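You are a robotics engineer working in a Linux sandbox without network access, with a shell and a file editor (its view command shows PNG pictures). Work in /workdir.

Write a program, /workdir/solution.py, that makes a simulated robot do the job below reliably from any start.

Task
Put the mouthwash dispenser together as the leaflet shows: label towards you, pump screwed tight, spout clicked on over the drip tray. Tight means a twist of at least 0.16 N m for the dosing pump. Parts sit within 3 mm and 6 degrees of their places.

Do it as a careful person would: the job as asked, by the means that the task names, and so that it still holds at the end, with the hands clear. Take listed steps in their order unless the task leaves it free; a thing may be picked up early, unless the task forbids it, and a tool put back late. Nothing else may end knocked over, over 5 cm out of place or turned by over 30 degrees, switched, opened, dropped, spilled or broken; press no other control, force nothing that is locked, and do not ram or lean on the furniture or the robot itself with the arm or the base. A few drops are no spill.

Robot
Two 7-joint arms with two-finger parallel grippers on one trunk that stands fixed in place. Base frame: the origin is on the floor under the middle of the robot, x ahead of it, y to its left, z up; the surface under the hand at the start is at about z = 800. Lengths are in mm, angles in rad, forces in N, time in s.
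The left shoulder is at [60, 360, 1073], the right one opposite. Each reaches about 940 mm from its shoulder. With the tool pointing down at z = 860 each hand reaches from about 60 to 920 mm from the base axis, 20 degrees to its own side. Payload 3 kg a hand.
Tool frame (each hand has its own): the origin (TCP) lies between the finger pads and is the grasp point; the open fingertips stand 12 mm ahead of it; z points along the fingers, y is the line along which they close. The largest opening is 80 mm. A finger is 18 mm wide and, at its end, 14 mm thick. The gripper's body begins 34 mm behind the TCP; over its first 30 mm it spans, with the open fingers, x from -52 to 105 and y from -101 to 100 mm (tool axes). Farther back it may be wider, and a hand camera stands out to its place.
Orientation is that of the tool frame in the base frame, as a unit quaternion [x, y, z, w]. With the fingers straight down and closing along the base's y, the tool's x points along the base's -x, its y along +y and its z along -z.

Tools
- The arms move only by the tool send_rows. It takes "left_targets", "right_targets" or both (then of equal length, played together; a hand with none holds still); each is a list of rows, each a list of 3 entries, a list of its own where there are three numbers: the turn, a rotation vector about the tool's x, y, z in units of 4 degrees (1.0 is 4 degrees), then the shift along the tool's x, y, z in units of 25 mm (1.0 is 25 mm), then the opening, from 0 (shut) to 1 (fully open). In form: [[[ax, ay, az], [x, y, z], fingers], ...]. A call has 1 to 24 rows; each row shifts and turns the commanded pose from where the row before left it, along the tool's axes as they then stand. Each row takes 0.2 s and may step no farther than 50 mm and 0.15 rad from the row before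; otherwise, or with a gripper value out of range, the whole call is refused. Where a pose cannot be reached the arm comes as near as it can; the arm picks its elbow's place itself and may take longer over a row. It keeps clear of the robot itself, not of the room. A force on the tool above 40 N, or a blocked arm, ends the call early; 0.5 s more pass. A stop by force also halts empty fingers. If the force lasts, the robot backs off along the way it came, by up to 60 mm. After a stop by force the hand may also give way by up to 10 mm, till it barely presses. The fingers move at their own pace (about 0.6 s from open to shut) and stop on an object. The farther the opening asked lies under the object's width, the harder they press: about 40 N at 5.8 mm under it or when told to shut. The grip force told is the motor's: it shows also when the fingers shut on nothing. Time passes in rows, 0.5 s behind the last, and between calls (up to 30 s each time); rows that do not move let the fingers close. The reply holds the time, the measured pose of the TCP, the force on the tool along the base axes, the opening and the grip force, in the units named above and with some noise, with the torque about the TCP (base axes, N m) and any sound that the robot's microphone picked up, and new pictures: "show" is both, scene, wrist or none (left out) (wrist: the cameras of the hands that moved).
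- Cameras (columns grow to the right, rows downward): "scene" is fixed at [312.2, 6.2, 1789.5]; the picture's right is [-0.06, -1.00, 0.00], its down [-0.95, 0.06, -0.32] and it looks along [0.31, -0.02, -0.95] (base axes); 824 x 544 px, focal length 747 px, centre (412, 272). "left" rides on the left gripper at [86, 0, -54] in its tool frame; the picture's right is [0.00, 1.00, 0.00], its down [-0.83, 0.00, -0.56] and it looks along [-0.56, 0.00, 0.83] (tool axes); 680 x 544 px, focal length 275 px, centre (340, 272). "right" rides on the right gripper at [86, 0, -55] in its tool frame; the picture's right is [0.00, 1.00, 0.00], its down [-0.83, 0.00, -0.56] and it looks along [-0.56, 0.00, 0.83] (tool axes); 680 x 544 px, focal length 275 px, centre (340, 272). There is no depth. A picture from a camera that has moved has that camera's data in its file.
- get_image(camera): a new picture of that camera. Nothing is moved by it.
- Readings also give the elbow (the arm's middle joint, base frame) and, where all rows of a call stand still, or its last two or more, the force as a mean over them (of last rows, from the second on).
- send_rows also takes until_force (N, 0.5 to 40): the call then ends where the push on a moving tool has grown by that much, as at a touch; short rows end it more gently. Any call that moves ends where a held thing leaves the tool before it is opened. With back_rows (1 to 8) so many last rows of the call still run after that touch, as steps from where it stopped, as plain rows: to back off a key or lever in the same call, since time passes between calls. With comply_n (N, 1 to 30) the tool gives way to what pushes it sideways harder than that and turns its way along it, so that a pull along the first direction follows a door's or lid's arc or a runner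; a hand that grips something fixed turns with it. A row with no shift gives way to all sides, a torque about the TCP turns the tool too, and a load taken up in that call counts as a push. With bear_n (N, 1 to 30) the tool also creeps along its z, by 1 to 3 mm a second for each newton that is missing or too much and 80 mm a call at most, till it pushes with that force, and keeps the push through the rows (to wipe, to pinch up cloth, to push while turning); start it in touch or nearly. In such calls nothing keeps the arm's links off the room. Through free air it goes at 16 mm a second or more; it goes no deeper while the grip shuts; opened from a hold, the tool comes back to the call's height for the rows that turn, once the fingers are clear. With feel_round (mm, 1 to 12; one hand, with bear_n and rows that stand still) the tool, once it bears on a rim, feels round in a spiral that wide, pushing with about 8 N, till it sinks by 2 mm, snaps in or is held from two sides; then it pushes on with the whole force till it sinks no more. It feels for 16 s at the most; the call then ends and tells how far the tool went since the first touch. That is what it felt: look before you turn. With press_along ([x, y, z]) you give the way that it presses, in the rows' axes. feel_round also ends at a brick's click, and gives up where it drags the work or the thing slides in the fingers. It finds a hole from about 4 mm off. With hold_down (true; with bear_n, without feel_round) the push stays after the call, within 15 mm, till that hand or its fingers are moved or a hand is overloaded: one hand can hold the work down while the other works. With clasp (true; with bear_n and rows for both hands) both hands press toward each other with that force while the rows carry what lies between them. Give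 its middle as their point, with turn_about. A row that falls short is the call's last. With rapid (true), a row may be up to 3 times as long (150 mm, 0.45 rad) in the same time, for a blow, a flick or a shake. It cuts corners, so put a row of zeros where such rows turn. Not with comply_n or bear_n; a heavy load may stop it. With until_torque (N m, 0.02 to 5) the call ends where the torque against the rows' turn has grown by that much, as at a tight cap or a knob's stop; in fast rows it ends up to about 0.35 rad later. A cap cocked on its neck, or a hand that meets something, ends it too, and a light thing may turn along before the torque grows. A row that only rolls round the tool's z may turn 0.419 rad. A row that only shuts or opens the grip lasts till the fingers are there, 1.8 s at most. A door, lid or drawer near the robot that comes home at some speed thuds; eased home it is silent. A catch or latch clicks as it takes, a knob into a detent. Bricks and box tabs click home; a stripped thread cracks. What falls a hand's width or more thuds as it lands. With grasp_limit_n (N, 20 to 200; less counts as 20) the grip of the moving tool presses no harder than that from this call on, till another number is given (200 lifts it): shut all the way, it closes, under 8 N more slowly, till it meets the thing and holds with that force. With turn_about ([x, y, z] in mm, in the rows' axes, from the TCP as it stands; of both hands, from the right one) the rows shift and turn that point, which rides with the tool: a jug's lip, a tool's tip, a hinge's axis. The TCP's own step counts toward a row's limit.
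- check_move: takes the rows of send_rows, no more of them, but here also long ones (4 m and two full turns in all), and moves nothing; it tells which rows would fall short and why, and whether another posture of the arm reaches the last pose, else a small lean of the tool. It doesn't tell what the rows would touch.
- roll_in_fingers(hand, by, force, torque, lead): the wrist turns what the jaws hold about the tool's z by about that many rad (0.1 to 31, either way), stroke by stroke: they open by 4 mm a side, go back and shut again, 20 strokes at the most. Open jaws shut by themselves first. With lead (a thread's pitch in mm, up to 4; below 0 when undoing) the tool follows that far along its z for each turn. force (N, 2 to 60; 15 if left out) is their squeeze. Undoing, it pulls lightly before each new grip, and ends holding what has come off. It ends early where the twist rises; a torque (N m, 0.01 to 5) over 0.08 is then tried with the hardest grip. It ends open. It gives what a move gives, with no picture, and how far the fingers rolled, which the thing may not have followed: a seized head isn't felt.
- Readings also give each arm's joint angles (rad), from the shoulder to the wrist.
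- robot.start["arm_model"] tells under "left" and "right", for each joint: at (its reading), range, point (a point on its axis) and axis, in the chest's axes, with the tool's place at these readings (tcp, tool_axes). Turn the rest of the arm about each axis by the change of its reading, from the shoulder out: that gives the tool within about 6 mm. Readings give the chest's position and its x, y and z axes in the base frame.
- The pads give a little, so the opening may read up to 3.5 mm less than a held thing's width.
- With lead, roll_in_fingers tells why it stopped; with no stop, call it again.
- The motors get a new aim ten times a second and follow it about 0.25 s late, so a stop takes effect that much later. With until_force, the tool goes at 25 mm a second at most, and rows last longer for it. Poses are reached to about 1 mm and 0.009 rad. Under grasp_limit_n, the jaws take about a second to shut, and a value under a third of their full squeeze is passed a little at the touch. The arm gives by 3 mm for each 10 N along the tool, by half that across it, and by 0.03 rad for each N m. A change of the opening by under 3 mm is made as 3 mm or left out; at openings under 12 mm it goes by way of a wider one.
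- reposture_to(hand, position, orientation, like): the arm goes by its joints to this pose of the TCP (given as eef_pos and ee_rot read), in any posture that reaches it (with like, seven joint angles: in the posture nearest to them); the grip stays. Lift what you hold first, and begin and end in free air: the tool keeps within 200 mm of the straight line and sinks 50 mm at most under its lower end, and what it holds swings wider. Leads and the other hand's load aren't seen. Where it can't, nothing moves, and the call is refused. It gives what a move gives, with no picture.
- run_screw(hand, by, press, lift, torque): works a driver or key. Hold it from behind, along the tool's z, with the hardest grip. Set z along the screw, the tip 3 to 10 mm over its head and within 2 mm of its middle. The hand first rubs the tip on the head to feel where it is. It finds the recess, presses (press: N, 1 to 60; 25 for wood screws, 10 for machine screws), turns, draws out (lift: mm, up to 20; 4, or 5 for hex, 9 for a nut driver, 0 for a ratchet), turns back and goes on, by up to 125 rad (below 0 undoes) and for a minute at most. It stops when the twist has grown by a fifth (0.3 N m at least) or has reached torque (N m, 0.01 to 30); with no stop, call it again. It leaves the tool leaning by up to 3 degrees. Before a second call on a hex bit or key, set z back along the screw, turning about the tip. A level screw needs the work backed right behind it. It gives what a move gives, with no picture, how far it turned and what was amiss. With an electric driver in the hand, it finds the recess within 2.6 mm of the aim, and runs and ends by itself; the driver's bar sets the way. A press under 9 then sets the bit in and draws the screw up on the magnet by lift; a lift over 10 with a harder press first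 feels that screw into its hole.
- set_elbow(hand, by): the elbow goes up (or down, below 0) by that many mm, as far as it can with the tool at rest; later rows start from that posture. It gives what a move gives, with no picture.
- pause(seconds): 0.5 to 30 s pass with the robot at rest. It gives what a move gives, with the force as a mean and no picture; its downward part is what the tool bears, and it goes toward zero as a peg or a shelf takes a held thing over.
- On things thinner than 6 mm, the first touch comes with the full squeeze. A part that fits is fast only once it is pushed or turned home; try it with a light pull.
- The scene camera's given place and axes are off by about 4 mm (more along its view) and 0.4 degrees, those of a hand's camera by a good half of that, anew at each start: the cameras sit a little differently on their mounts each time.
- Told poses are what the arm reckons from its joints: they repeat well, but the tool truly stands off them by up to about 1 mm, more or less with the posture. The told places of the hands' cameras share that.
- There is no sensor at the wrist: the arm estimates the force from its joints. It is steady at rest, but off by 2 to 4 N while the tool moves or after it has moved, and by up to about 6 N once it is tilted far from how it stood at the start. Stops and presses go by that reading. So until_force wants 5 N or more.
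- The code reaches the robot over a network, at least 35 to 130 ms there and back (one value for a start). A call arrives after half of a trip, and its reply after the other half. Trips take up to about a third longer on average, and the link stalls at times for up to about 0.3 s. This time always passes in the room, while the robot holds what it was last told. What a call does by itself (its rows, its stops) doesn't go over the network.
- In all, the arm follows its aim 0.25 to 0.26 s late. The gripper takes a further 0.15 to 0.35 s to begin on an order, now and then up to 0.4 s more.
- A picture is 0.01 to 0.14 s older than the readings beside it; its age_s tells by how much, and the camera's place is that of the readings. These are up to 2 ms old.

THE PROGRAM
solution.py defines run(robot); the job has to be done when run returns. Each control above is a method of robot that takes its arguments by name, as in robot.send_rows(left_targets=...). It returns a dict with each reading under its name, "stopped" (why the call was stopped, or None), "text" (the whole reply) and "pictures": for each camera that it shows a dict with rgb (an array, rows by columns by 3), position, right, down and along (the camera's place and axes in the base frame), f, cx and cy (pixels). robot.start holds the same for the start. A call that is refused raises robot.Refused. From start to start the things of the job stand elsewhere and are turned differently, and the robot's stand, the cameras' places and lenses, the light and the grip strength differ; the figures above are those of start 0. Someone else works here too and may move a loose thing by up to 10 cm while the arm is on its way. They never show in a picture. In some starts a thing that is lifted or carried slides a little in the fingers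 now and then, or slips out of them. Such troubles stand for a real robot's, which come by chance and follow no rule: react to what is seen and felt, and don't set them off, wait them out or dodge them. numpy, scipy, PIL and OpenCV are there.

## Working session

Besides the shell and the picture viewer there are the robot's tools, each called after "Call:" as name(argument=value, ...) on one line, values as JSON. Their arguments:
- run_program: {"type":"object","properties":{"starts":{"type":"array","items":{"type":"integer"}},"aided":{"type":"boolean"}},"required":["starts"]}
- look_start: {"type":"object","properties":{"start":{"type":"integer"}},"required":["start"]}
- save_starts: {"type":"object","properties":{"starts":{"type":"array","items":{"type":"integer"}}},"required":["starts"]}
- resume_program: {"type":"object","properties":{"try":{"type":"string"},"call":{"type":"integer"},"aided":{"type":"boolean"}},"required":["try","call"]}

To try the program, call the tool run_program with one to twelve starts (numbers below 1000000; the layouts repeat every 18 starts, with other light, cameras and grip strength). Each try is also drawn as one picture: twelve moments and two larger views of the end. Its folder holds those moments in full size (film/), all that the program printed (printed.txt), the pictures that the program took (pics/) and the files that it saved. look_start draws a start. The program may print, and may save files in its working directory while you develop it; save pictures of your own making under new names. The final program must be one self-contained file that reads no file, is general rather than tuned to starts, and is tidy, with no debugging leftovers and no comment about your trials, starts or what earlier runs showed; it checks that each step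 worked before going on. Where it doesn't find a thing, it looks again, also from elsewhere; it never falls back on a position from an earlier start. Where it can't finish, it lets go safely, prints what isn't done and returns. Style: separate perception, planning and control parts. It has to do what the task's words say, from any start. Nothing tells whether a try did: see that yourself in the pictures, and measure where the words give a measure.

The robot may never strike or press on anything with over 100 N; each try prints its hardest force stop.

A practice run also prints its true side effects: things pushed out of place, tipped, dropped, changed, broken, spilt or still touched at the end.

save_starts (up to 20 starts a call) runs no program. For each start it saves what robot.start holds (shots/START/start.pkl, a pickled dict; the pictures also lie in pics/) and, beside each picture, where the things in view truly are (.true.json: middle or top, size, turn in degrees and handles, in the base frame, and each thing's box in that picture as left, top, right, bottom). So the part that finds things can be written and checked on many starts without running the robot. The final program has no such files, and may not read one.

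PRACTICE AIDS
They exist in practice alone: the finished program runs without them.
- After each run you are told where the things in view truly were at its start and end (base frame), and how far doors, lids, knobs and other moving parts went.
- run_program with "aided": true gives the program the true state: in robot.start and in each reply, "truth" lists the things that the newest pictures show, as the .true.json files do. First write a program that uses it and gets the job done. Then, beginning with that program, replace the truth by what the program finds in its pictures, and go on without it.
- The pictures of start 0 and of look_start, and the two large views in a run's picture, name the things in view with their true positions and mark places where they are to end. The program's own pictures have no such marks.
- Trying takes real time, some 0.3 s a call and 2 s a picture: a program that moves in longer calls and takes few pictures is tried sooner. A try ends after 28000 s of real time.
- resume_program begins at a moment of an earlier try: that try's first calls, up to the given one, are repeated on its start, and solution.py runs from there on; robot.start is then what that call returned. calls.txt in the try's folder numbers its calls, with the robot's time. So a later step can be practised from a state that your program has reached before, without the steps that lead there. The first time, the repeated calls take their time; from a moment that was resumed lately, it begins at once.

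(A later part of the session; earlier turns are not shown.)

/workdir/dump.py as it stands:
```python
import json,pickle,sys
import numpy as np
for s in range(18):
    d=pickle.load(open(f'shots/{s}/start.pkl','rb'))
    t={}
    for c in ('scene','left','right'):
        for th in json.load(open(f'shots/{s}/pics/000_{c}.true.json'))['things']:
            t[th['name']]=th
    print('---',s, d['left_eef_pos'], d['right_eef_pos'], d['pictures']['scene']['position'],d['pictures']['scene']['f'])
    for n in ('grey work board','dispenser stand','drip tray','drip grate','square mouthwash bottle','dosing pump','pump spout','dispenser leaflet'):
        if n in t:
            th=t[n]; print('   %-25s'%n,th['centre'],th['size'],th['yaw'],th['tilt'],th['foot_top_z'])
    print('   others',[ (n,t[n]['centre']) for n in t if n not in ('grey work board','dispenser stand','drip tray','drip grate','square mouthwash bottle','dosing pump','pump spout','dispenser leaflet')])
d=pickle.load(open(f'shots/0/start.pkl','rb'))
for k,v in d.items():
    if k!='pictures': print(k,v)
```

```bash
cd /workdir; ls runs/003_start5 runs/003_start5/*/ | head -120; head -c 9000 runs/003_start5/printed.txt; head -20 runs/003_start5/calls.txt; sed -i 's/range(18)/range(18,22)/' dump.py; python3 dump.py | head -42
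```

```text
runs/003_start5:
calls.txt
film
film.png
log.pkl
pics
printed.txt
solution.py

runs/003_start5/film/:
00_0s.png
01_7s.png
02_19s.png
03_25s.png
04_31s.png
05_37s.png
06_50s.png
07_57s.png
08_64s.png
09_70s.png
10_77s.png
11_77s.png

runs/003_start5/pics/:
000_left.json
000_left.png
000_right.json
000_right.png
000_scene.json
000_scene.png
003_left.json
003_left.png
008_left.json
008_left.png
011_left.json
011_left.png
013_left.json
013_left.png
016_left.json
016_left.png
018_left.json
018_left.png
022_left.json
022_left.png
024_left.json
024_left.png
027_left.json
027_left.png
030_left.json
030_left.png
033_left.json
033_left.png
035_left.json
035_left.png
040_right.json
040_right.png
043_right.json
043_right.png
045_right.json
045_right.png
048_right.json
048_right.png
050_right.json
050_right.png
052_right.json
052_right.png
055_right.json
055_right.png
057_right.json
057_right.png
060_right.json
060_right.png
063_right.json
063_right.png
066_right.json
066_right.png
068_right.json
068_right.png
070_right.json
070_right.png
073_scene.json
073_scene.png
['Refused', 'start']
[{'name': 'drip tray', 'centre': [571.0, 136.0, 820.0], 'size': [56.0, 56.0, 22.0], 'yaw': 108.0, 'tilt': 0, 'foot_top_z': [809.0, 831.0]}, {'name': 'drip grate', 'centre': [681.0, 79.0, 820.0], 'size': [49.0, 49.0, 22.0], 'yaw': 65.0, 'tilt': 0, 'foot_top_z': [809.0, 831.0]}, {'name': 'square mouthwash bottle', 'centre': [739.0, 165.0, 865.0], 'size': [52.0, 52.0, 113.0], 'yaw': 75.0, 'tilt': 0, 'foot_top_z': [809.0, 922.0]}, {'name': 'dosing pump', 'centre': [671.0, -174.0, 822.0], 'size': [35.0, 35.0, 124.0], 'yaw': 177.0, 'tilt': 80, 'foot_top_z': [794.0, 849.0]}, {'name': 'pump spout', 'centre': [561.0, -151.0, 812.0], 'size': [85.0, 30.0, 22.0], 'yaw': -60.0, 'tilt': 2, 'foot_top_z':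 [800.0, 825.0]}, {'name': 'dispenser stand', 'centre': [650.0, -60.0, 830.0], 'size': [156.0, 84.0, 42.0], 'yaw': -90.0, 'tilt': 0, 'foot_top_z': [809.0, 851.0]}, {'name': 'grey work board', 'centre': [690.0, -60.0, 857.0], 'size': [580.0, 270.0, 115.0], 'yaw': -90.0, 'tilt': 0, 'foot_top_z': [800.0, 915.0]}, {'name': 'mug', 'centre': [750.0, 470.0, 847.0], 'size': [116.0, 78.0, 95.0], 'yaw': 0.0, 'tilt': 0, 'foot_top_z': [800.0, 895.0], 'handles': [[804.0, 470.0, 855.0]]}]
/workdir/runs/003_start5
move left [ 500  200 1050] err [ 0.2 -0.2 -0.4] [0.   0.11 0.  ] F [-0.9, -0.1, -1.3] w 80.0 q [0.173, -0.213, 0.169, 2.363, 0.044, 0.991, 0.316]
clock: 1.0
left_eef_pos: [500.2, 199.8, 1049.6]
left_ee_rot: [0.0, 1.0, 0.0, -0.001]
left_ft_force: [-0.9, -0.1, -1.3]
left_moment: [0.03, -0.22, -0.02]
left_gripper_width: 80.0
left_grip_force: 0.2
left_joint angles: [0.173, -0.213, 0.169, 2.363, 0.044, 0.991, 0.316]
left_elbow: [70.2, 344.0, 1398.9]
right_eef_pos: [531.1, -216.7, 1126.3]
right_ee_rot: [0.0, 1.0, 0.0, 0.0]
right_ft_force: [1.2, -1.4, -1.0]
right_moment: [0.2, 0.1, 0.02]
right_gripper_width: 80.0
right_grip_force: 0.0
right_joint angles: [0.176, -0.204, 0.112, 2.154, 0.024, 1.19, 0.276]
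right_elbow: [74.1, -348.0, 1399.0]
left joints allow a turn about the tool's z of: [4.014, -1.745]
chest position: [0.1, 0.1, 1072.8]
chest axes: [[1.0, 0.0, -0.0001], [0.0, 1.0, 0.0], [0.0001, 0.0, 1.0]]
dict_keys(['stopped', 'text', 'clock', 'left_eef_pos', 'left_ee_rot', 'left_ft_force', 'left_moment', 'left_gripper_width', 'left_grip_force', 'left_joint angles', 'left_elbow', 'right_eef_pos', 'right_ee_rot', 'right_ft_force', 'right_moment', 'right_gripper_width', 'right_grip_force', 'right_joint angles', 'right_elbow', "left joints allow a turn about the tool's z of", 'chest position', 'chest axes', 'truth', 'pictures'])
clock: 2.1
left_eef_pos: [500.0, 199.7, 1050.0]
left_ee_rot: [0.0, 1.0, 0.0, 0.0]
left_ft_force: [-0.2, 0.3, -1.1]
left_mean force: [-0.25, 0.3, -1.03]
left_moment: [-0.02, -0.14, -0.04]
left_gripper_width: 80.0
left_grip_force: 0.0
left_joint angles: [0.173, -0.215, 0.169, 2.365, 0.044, 0.99, 0.316]
left_elbow: [70.2, 344.0, 1398.9]
right_eef_pos: [531.0, -216.7, 1126.5]
right_ee_rot: [0.0, 1.0, 0.0, 0.0]
right_ft_force: [1.3, -1.5, -0.6]
right_mean force: [1.3, -1.57, -0.61]
right_moment: [0.23, 0.08, 0.02]
right_gripper_width: 80.0
right_grip_force: 0.1
right_joint angles: [0.176, -0.204, 0.112, 2.154, 0.024, 1.19, 0.276]
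right_elbow: [74.1, -348.0, 1399.0]
left joints allow a turn about the tool's z of: [4.014, -1.745]
chest position: [0.0, 0.1, 1072.8]
chest axes: [[1.0, 0.0, 0.0], [0.0, 1.0, 0.0], [0.0, 0.0, 1.0]]
taken
dict_keys(['stopped', 'text', 'taken', 'truth', 'pictures'])
{'position': array([ 414.9,  200.8, 1104.3]), 'right': array([ 6.e-04,  1.e+00, -3.e-04]), 'down': array([ 8.272e-01, -3.000e-04,  5.619e-01]), 'along': array([ 5.619e-01, -6.000e-04, -8.272e-01]), 'f': 275.2, 'cx': 340.0, 'cy': 272.0, 'age_s': 0.047}
{'stopped': None, 'text': 'left hand would fall short: row 1 (row 1: the arm is stretched; short by 49.0 mm and 0.0 rad; no clear posture reaches the last pose from here)', 'left hand would fall short': 'row 1 (row 1: the arm is stretched; short by 49.0 mm and 0.0 rad; no clear posture reaches the last pose from here)', 'truth': [{'name': 'drip tray', 'centre': [571.0, 136.0, 820.0], 'size': [56.0, 56.0, 22.0], 'yaw': 108.0, 'tilt': 0, 'foot_top_z': [809.0, 831.0]}, {'name': 'drip grate', 'centre': [681.0, 79.0, 820.0], 'size': [49.0, 49.0, 22.0], 'yaw': 65.0, 'tilt': 0, 'foot_top_z': [809.0, 831.0]}, {'name': 'square mouthwash bottle', 'centre': [739.0, 165.0, 865.0], 'size': [52.0, 52.0, 113.0], 'yaw': 75.0, 'tilt': 0, 'foot_top_z': [809.0, 922.0]}, {'name': 'dosing pump', 'centre': [671.0, -174.0, 822.0], 'size': [35.0, 35.0, 124.0], 'yaw': 177.0, 'tilt': 80, 'foot_top_z': [794.0, 849.0]}, {'name': 'pump spout', 'centre': [561.0, -151.0, 812.0], 'size': [85.0, 30.0, 22.0], 'yaw': -60.0, 'tilt': 2, 'foot_top_z': [800.0, 825.0]}, {'name': 'dispenser stand', 'centre': [650.0, -60.0, 830.0], 'size': [156.0, 84.0, 42.0], 'yaw': -90.0, 'tilt': 0, 'foot_top_z': [809.0, 851.0]}, {'name': 'grey work board', 'centre': [690.0, -60.0, 857.0], 'size': [580.0, 270.0, 115.0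], 'yaw': -90.0, 'tilt': 0, 'foot_top_z': [800.0, 915.0]}, {'name': 'mug', 'centre': [750.0, 470.0, 847.0], 'size': [116.0, 78.0, 95.0], 'yaw': 0.0, 'tilt': 0, 'foot_top_z': [800.0, 895.0], 'handles': [[804.0, 470.0, 855.0]]}], 'pictures': {}}
{'stopped': None, 'text': 'left hand would fall short: row 1, 2 (row 1: joint 7 at its end (1 is at the shoulder); short by 40.0 mm and 0.593 rad; another posture of the arm reaches the last pose)', 'left hand would fall short': 'row 1, 2 (row 1: joint 7 at its end (1 is at the shoulder); short by 40.0 mm and 0.593 rad; another posture of the arm reaches the last pose)', 'truth': [{'name': 'drip tray', 'centre': [571.0, 136.0, 820.0], 'size': [56.0, 56.0, 22.0], 'yaw': 108.0, 'tilt': 0, 'foot_top_z': [809.0, 831.0]}, {'name': 'drip grate', 'centre': [681.0, 79.0, 820.0], 'size': [49.0, 49.0, 22.0], 'yaw': 65.0, 'tilt': 0, 'foot_top_z': [809.0, 831.0]}, {'name': 'square mouthwash bottle', 'centre': [739.0, 165.0, 865.0], 'size': [52.0, 52.0, 113.0], 'yaw': 75.0, 'tilt': 0, 'foot_top_z': [809.0, 922.0]}, {'name': 'dosing pump', 'centre': [671.0, -174.0, 822.0], 'size': [35.0, 35.0, 124.0], 'yaw': 177.0, 'tilt': 80, 'foot_top_z': [794.0, 849.0]}, {'name': 'pump spout', 'centre': [561.0, -151.0, 812.0], 'size': [85.0, 30.0, 22.0], 'yaw': -60.0, 'tilt': 2, 'foot_top_z': [800.0, 825.0]}, {'name': 'dispenser stand', 'centre': [650.0, -60.0, 830.0], 'size': [156.0, 84.0, 42.0], 'yaw': -90.0, 'tilt': 0, 'foot_top_z': [809.0, 851.0]}, {'name': 'grey work board', 'centre': [690.0, -60.0, 857.0], 'size': [580.0, 270.0, 115.0], 'yaw': -90.0, 'tilt': 0, 'foot_top_z': [800.0, 915.0]}, {'name': 'mug', 'centre': [750.0, 470.0, 847.0], 'size': [116.0, 78.0, 95.0], 'yaw': 0.0, 'tilt': 0, 'foot_top_z': [800.0, 895.0], 'handles': [[804.0, 470.0, 855.0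]]}], 'pictures': {}}
{'stopped': None, 'text': 'every row is in reach', 'every row is in reach': '', 'truth': [{'name': 'drip tray', 'centre': [571.0, 136.0, 820.0], 'size': [56.0, 56.0, 22.0], 'yaw': 108.0, 'tilt': 0, 'foot_top_z': [809.0, 831.0]}, {'name': 'drip grate', 'centre': [681.0, 79.0, 820.0], 'size': [49.0, 49.0, 22.0], 'yaw': 65.0, 'tilt': 0, 'foot_top_z': [809.0, 831.0]}, {'name': 'square mouthwash bottle', 'centre': [739.0, 165.0, 865.0], 'size': [52.0, 52.0, 113.0], 'yaw': 75.0, 'tilt': 0, 'foot_top_z': [809.0, 922.0]}, {'name': 'dosing pump', 'centre': [671.0, -174.0, 822.0], 'size': [35.0, 35.0, 124.0], 'yaw': 177.0, 'tilt': 80, 'foot_top_z': [794.0, 849.0]}, {'name': 'pump spout', 'centre': [561.0, -151.0, 812.0], 'size': [85.0, 30.0, 22.0], 'yaw': -60.0, 'tilt': 2, 'foot_top_z': [800.0, 825.0]}, {'name': 'dispenser stand', 'centre': [650.0, -60.0, 830.0], 'size': [156.0, 84.0, 42.0], 'yaw': -90.0, 'tilt': 0, 'foot_top_z': [809.0, 851.0]}, {'name': 'grey work board', 'centre': [690.0, -60.0, 857.0], 'size': [580.0, 270.0, 115.0], 'yaw': -90.0, 'tilt': 0, 'foot_top_z': [800.0, 915.0]}, {'name': 'mug', 'centre': [750.0, 470.0, 847.0], 'size': [116.0, 78.0, 95.0], 'yaw': 0.0, 'tilt': 0, 'foot_top_z': [800.0, 895.0], 'handles': [[804.0, 470.0, 855.0]]}], 'pictures': {}}
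move left [596. 136. 865.] err [-0.1  0.   0.1] [0. 0. 0.] F [-0.1, 2.2, 0.2] w 80.0 q [0.223, 0.405, 0.173, 2.107, -0.113, 0.639, 0.473]
move left [587.1 116.8 865. ] err [0.2 0.5 0.5] [ 0.21 -0.1  -0.05] F [-1.5, 0.6, -0.8] w 80.0 q [0.108, 0.419, 0.323, 2.107, -0.222, 0.648, -0.29]
move left [566.7 111.4 865. ] err [ 0.1 -0.1 -0.5] [-0.15  0.18  0.18] F [0.0, -0.7, 1.4] w 80.0 q [-0.038, 0.412, 0.487, 2.161, -0.312, 0.639, -1.073]
move left [590.2 152.1 865. ] err [-0.4 -0.3 -0.7] [ 0.04 -0.11 -0.12] F [-0.5, 1.4, 0.4] w 80.0 q [0.33, 0.374, 0.044, 2.155, -0.028, 0.611, 1.091]
move left [657. 136. 880.] err [ 0.1 -0.1  0.4] [-0.11 -0.23  0.  ] F [-1.2, 2.0, 0.0] w 80.0 q [0.216, 0.511, 0.154, 1.88, -0.11, 0.754, 0.429]
move left [ 600  100 1000] err [-0.3 -0.1  0. ] [ 0.   -0.23  0.11] F [-0.6, 0.3, 1.4] w 80.0 q [0.255, 0.227, 0.204, 1.969, -0.058, 0.949, 0.49]
move left [711.  71 1.0 s send_rows
2 2.1 s send_rows
3 2.1 s get_image
4 2.2 s check_move
5 2.2 s check_move
6 2.3 s check_move
7 4.4 s send_rows
8 4.5 s get_image
9 6.8 s send_rows
10 6.8 s get_image
11 9.2 s send_rows
12 9.2 s get_image
13 13.8 s send_rows
14 13.8 s get_image
15 15.8 s send_rows
16 15.8 s get_image
17 17.3 s send_rows
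18 19.1 s send_rows
19 19.1 s get_image
20 21.7 s send_rows
--- 18 [473.5, 217.6, 1100.3] [648.5, -181.6, 1126.0] [ 171.5 -742.6 1186.3] 747.3
   grey work board           [640.0, 40.0, 857.0] [580.0, 270.0, 115.0] -90.0 0 [800.0, 915.0]
   dispenser stand           [600.0, 40.0, 830.0] [156.0, 84.0, 42.0] -90.0 0 [809.0, 851.0]
   drip tray                 [736.0, 72.0, 820.0] [56.0, 56.0, 22.0] 88.0 0 [809.0, 831.0]
   drip grate                [592.0, -91.0, 825.0] [49.0, 49.0, 22.0] 58.0 9 [809.0, 841.0]
   square mouthwash bottle   [633.0, 174.0, 865.0] [52.0, 52.0, 113.0] -119.0 0 [809.0, 922.0]
   dosing pump               [752.0, -249.0, 819.0] [35.0, 35.0, 124.0] -96.0 75 [785.0, 852.0]
   pump spout                [726.0, 211.0, 818.0] [85.0, 30.0, 22.0] 50.0 7 [802.0, 834.0]
   dispenser leaflet         [883.0, 40.0, 933.0] [420.0, 193.0, 265.0] -90.0 0 [800.0, 1065.0]
   others [('check stamp', [800.0, -360.0, 834.0]), ('new toilet roll', [910.0, -270.0, 857.0]), ('cleaning check card', [630.0, -440.0, 800.0])]
--- 19 [625.8, 173.9, 1151.5] [563.5, -336.0, 1120.8] [ 374.6   28.7 1769.5] 637.9
   grey work board           [640.0, -110.0, 857.0] [580.0, 270.0, 115.0] -90.0 0 [800.0, 915.0]
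   dispenser stand           [600.0, -110.0, 830.0] [156.0, 84.0, 42.0] -90.0 0 [809.0, 851.0]
   drip tray                 [667.0, 124.0, 820.0] [56.0, 56.0, 22.0] -80.0 0 [809.0, 831.0]
   drip grate                [740.0, -255.0, 820.0] [49.0, 49.0, 22.0] 80.0 0 [809.0, 831.0]
   square mouthwash bottle   [557.0, 12.0, 865.0] [52.0, 52.0, 113.0] 168.0 0 [809.0, 922.0]
   dosing pump               [523.0, -307.0, 817.0] [35.0, 35.0, 124.0] -110.0 89 [792.0, 842.0]
   pump spout                [710.0, -44.0, 818.0] [85.0, 30.0, 22.0] -157.0 7 [802.0, 834.0]
   others [('measuring jug', [870.0, 220.0, 872.0]), ('bathroom cleaner spray trigger', [823.0, 485.0, 1025.0]), ('mug', [700.0, 420.0, 847.0]), ('cleaning check card', [630.0, -590.0, 800.0]), ('check stamp', [800.0, -510.0, 834.0]), ('glass cleaner spray', [900.0, 365.0, 935.0]), ('new toilet roll', [910.0, -420.0, 857.0])]
--- 20 [543.1, 179.1, 1056.1] [632.6, -256.0, 1054.7] [ 372.6  681.6 1847.3] 747.3
   grey work board           [740.0, -10.0, 857.0] [580.0, 270.0, 115.0] -90.0 0 [800.0, 915.0]
   dispenser stand           [700.0, -10.0, 830.0] [156.0, 84.0, 42.0] -90.0 0 [809.0, 851.0]
   drip tray                 [779.0, 208.0, 820.0] [56.0, 56.0, 22.0] -75.0 0 [809.0, 831.0]
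   drip grate                [755.0, 112.0, 820.0] [49.0, 49.0, 22.0] 91.0 0 [809.0, 831.0]
   square mouthwash bottle   [744.0, -152.0, 865.0] [52.0, 52.0, 113.0] -91.0 0 [809.0, 922.0]
   dosing pump               [787.0, -268.0, 822.0] [35.0, 35.0, 124.0] -22.0 80 [794.0, 849.0]
   pump spout                [841.0, -236.0, 818.0] [85.0, 30.0, 22.0] -90.0 7 [802.0, 834.0]
   others [('cleaning check card', [730.0, -490.0, 800.0]), ('check stamp', [900.0, -410.0, 834.0]), ('new toilet roll', [1010.0, -320.0, 857.0])]
--- 21 [417.9, 369.9, 1087.4] [517.2, -110.6, 1132.4] [ 337.6  693.9 1510. ] 731.3
   grey work board           [740.0, 90.0, 857.0] [580.0, 270.0, 115.0] -90.0 0 [800.0, 915.0]
   dispenser stand           [700.0, 90.0, 830.0] [156.0, 84.0, 42.0] -90.0 0 [809.0, 851.0]
   drip tray                 [594.0, 336.0, 818.0] [56.0, 56.0, 22.0] -140.0 11 [800.0, 836.0]
   drip grate                [618.0, 137.0, 820.0] [49.0, 49.0, 22.0] 178.0 0 [809.0, 831.0]
   square mouthwash bottle   [795.0, 184.0, 865.0] [52.0, 52.0, 113.0] 49.0 0 [809.0, 922.0]
   dosing pump               [620.0, -6.0, 822.0] [35.0, 35.0, 124.0] -96.0 80 [794.0, 849.0]
   pump spout                [797.0, 311.0, 818.0] [85.0, 30.0, 22.0] 41.0 7 [802.0, 834.0]
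   others []
stopped None
text clock: 0.0
left_eef_pos: [625.1, 255.0, 1099.9]
left_ee_rot: [0.0, 1.0, 0.0, 0.0]
left_ft_force: [0.0, 0.0, 0.0]
```

View /workdir/runs/003_start5/film.png

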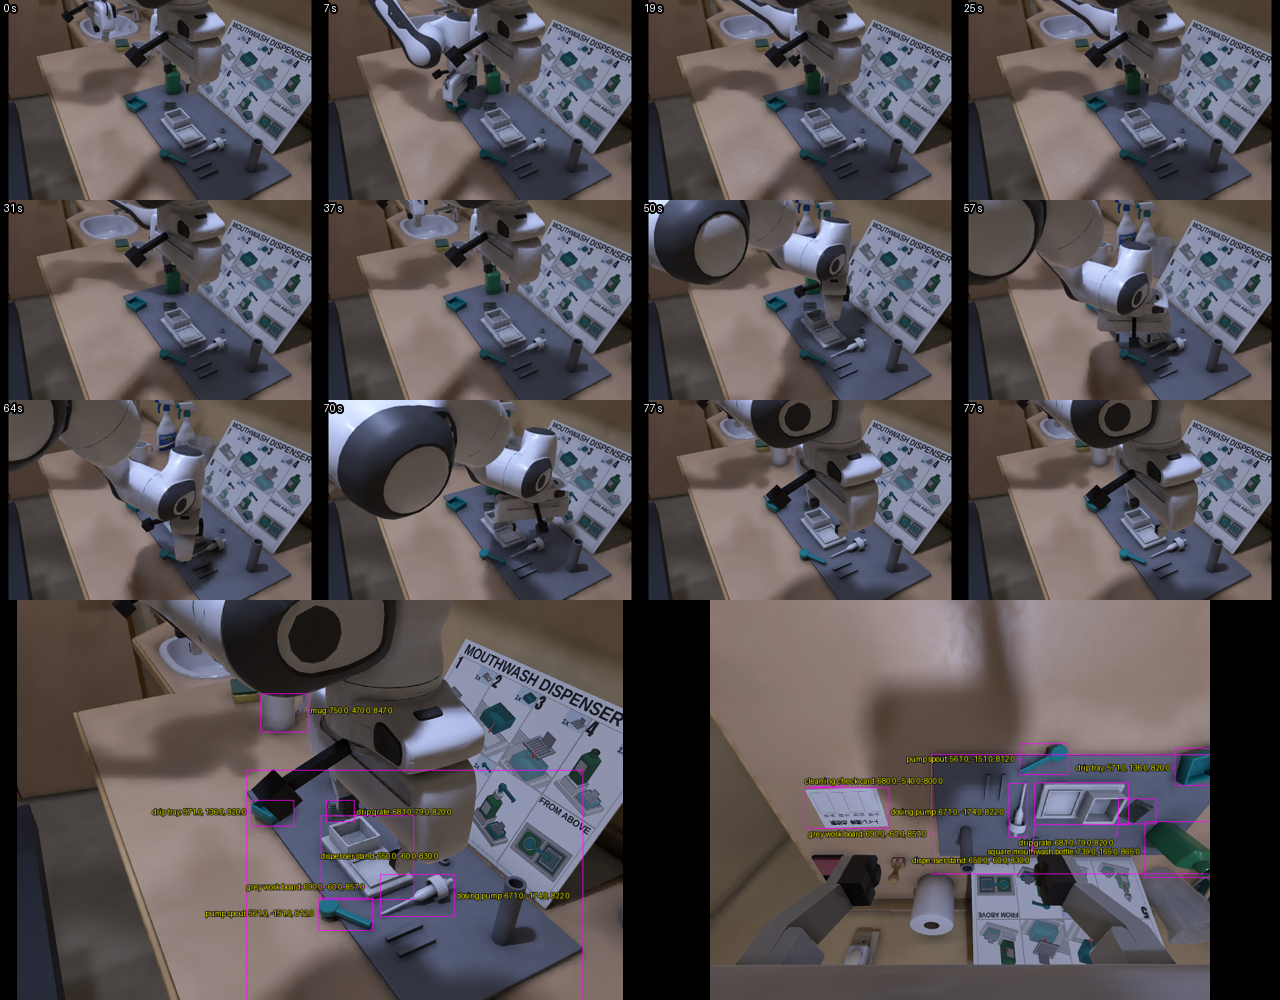

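```bash
cd /workdir; cat > dev/mont.py <<'E'
import sys,cv2,numpy as np
def mont(files,out,cols=2,scale=1.0,crop=None,gamma=0.8):
    ims=[]
    for f in files:
        im=cv2.imread(f) if isinstance(f,str) else f
        if crop: im=im[crop[1]:crop[3],crop[0]:crop[2]]
        im=cv2.resize(im,None,fx=scale,fy=scale,interpolation=cv2.INTER_CUBIC if scale>1 else cv2.INTER_AREA)
        im=(255*(im/255.)**gamma).astype(np.uint8)
        if isinstance(f,str): cv2.putText(im,f.split('/')[-1][:-4],(3,14),0,0.45,(0,255,255),1)
        ims.append(im)
    h=max(i.shape[0] for i in ims); w=max(i.shape[1] for i in ims)
    rows=(len(ims)+cols-1)//cols
    m=np.zeros((rows*h,cols*w,3),np.uint8)
    for k,im in enumerate(ims):
        m[(k//cols)*h:(k//cols)*h+im.shape[0],(k%cols)*w:(k%cols)*w+im.shape[1]]=im
    cv2.imwrite(out,m)
E
python3 -c "
import sys; sys.path.insert(0,'dev')
from mont import *
P='runs/003_start5/pics/'
mont([P+f'{n:03d}_left.png' for n in (8,11,16,18)],'v/a.png',2,2.5,(200,110,480,380))
mont([P+f'{n:03d}_right.png' for n in (40,43,45,50)],'v/b.png',2,1.8,(140,80,540,400))
mont([P+f'{n:03d}_right.png' for n in (52,55,57,60,63,66,68,70)],'v/c.png',3,1.7,(190,100,490,400))
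"
```

```text
(no output)
```

View /workdir/v/a.png

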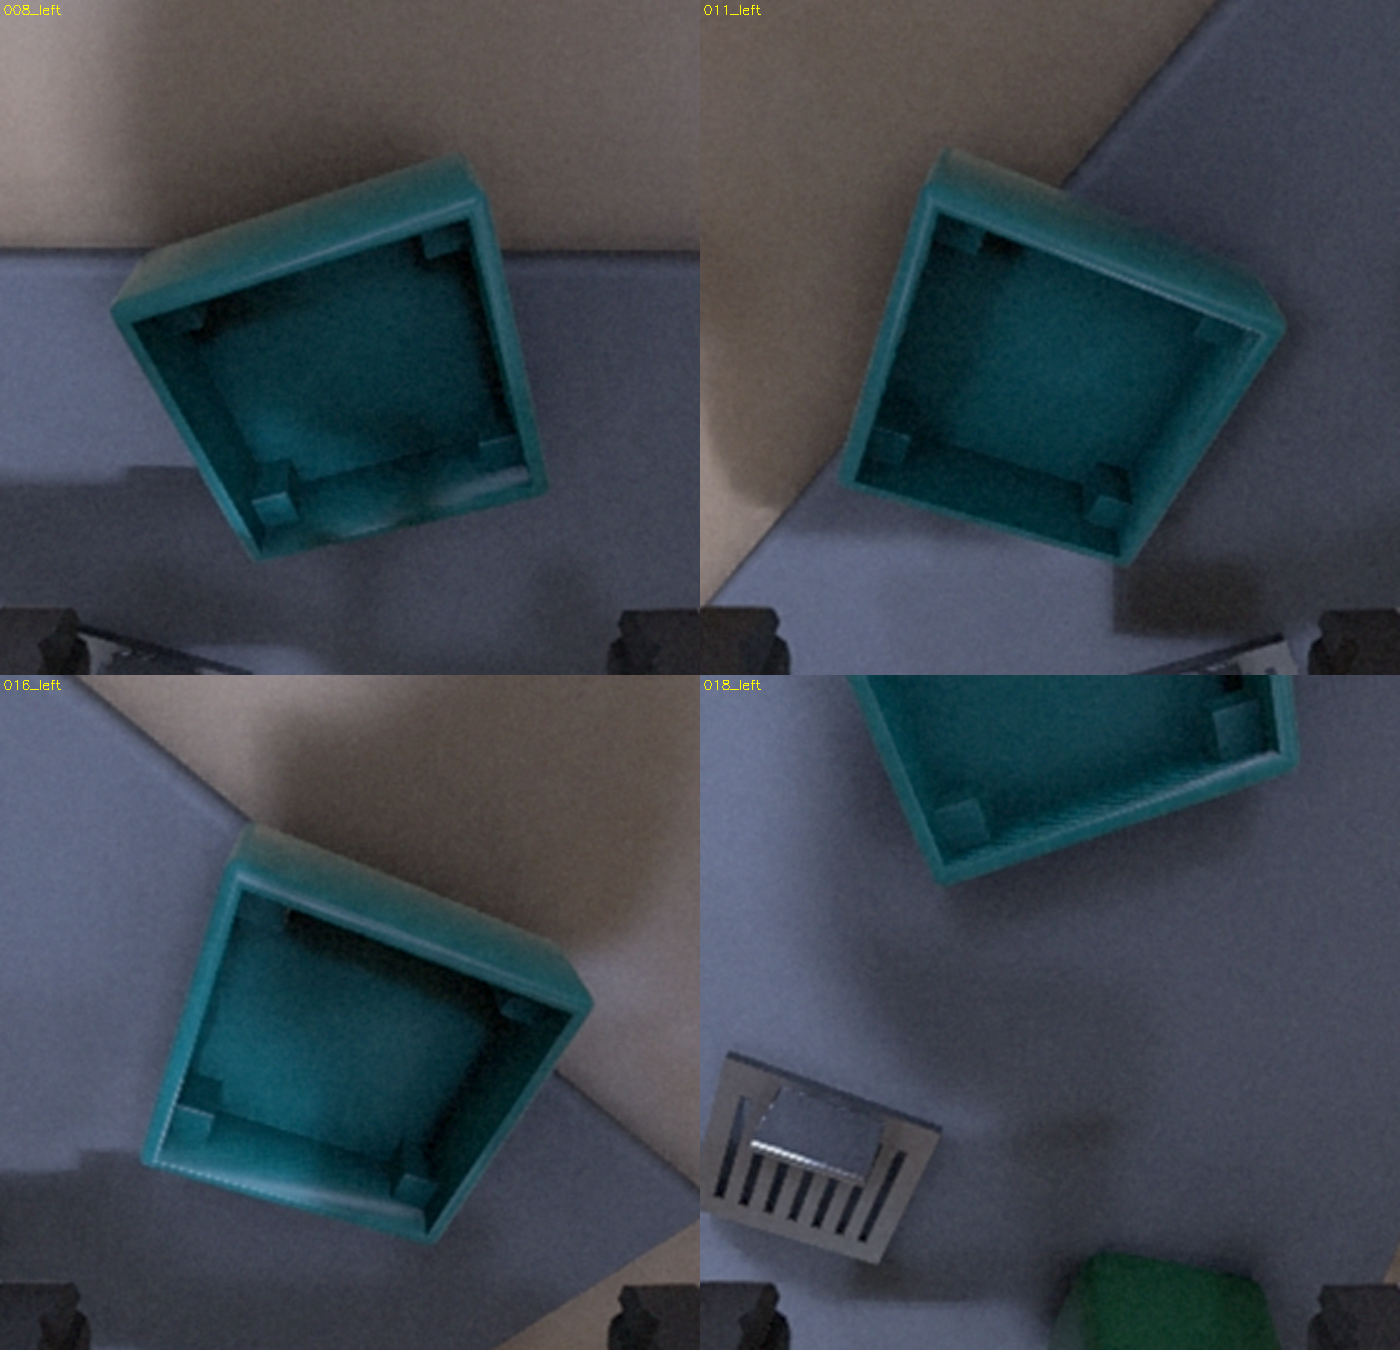

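View /workdir/v/b.png

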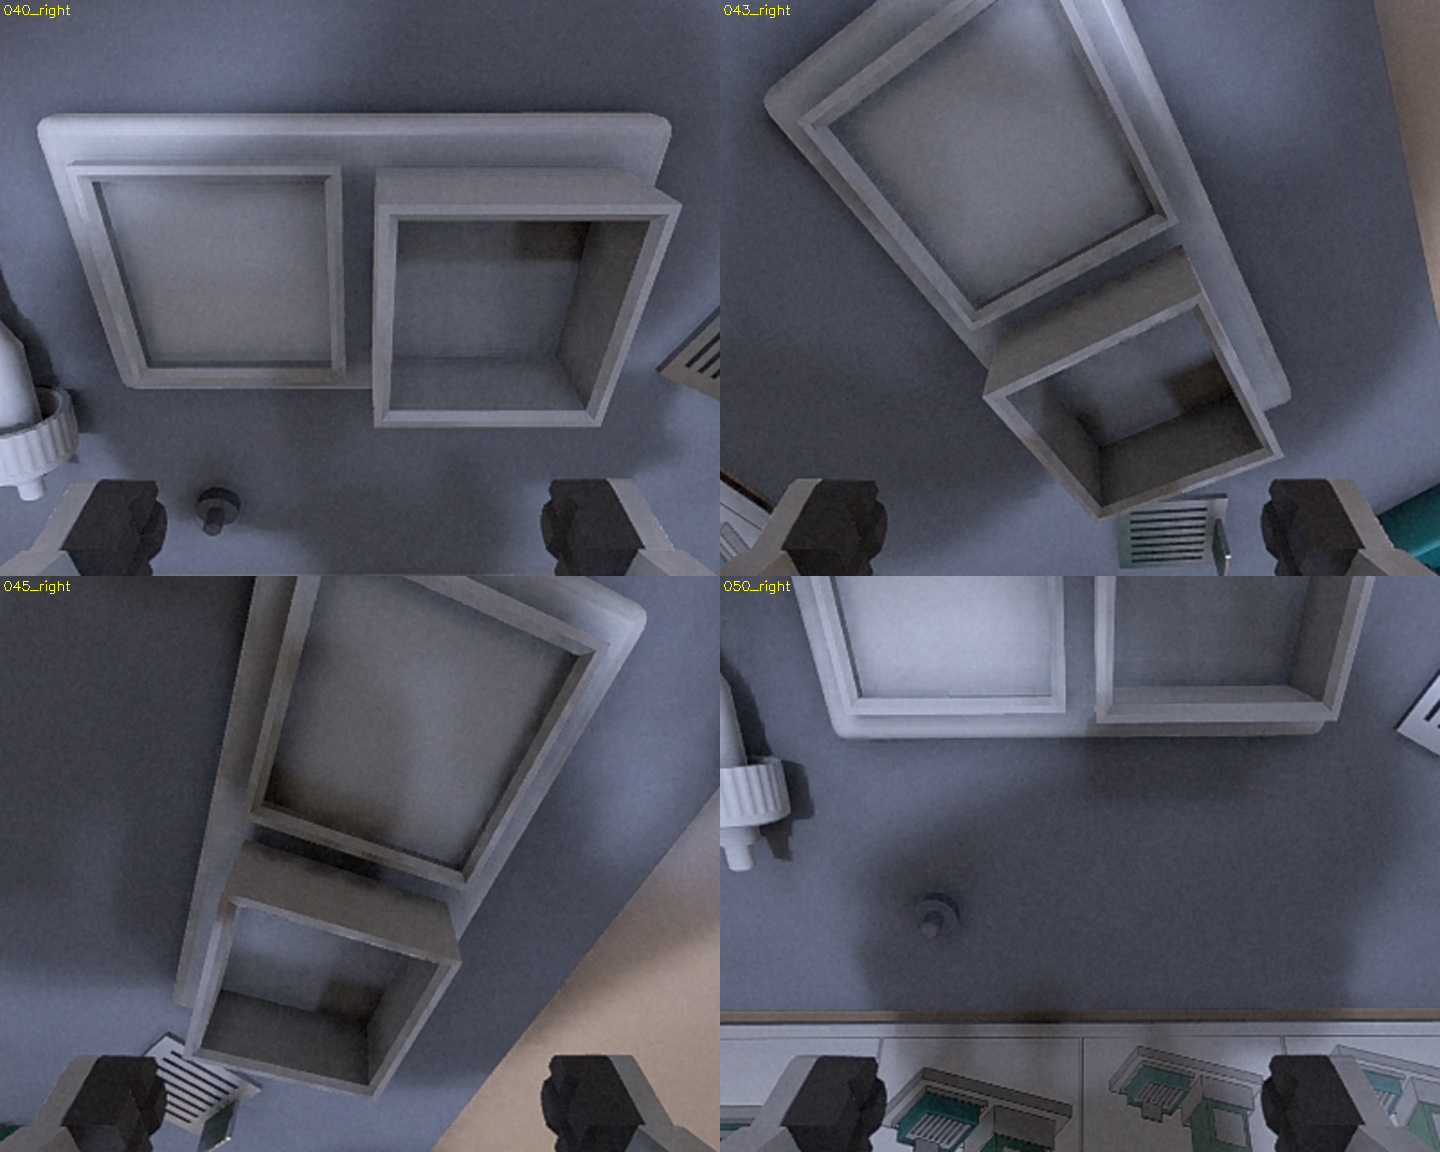

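View /workdir/v/c.png

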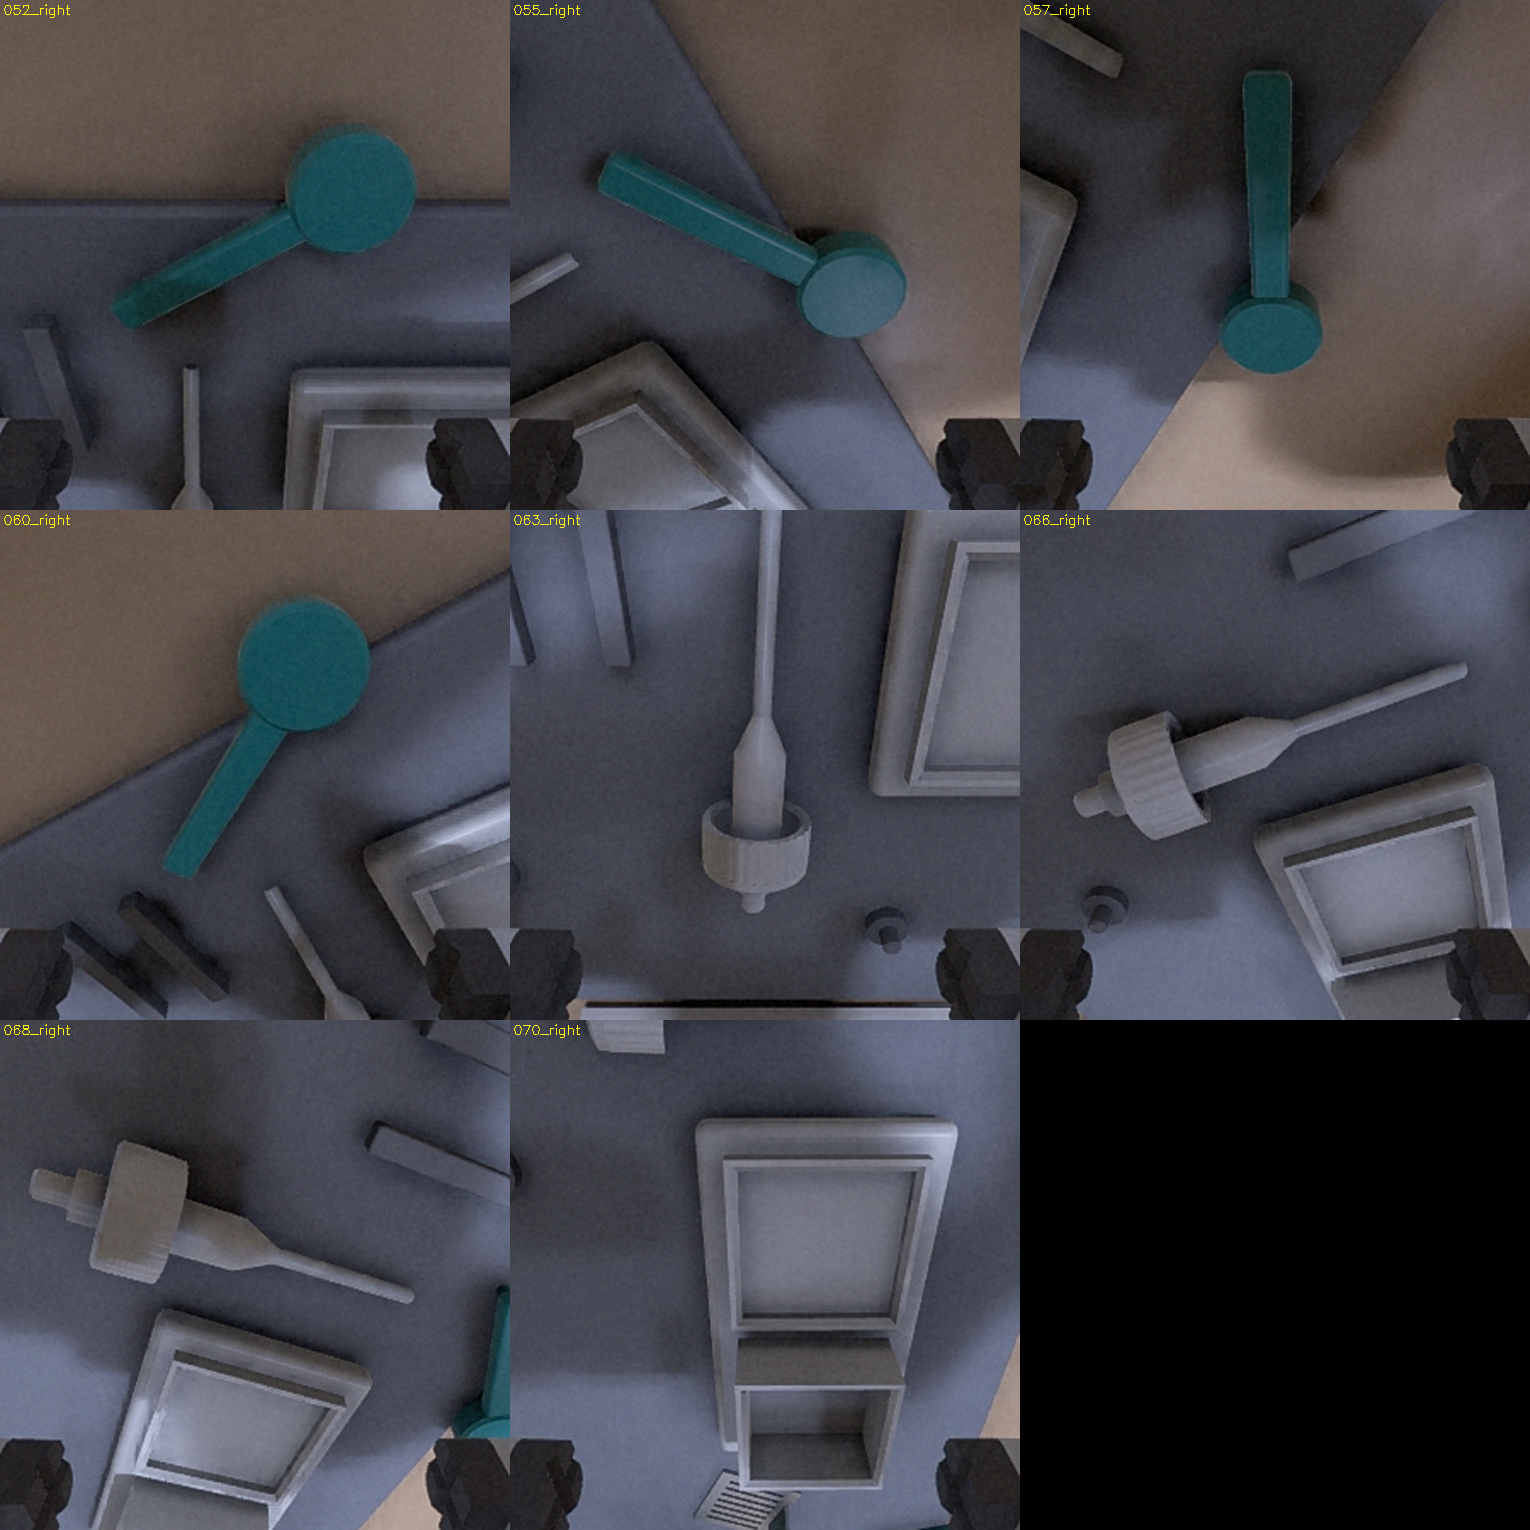

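```bash
cd /workdir; python3 -c "
import sys; sys.path.insert(0,'dev')
from mont import *
P='runs/003_start5/pics/'
mont([P+f'{n:03d}_left.png' for n in (22,24,27,30,33,35)],'v/a.png',3,1.7,(190,100,490,400))
mont([P+f'{n:03d}_left.png' for n in (3,8)]+[P+'040_right.png',P+'000_right.png'],'v/b.png',2,1.2)
"
```

```text
(no output)
```

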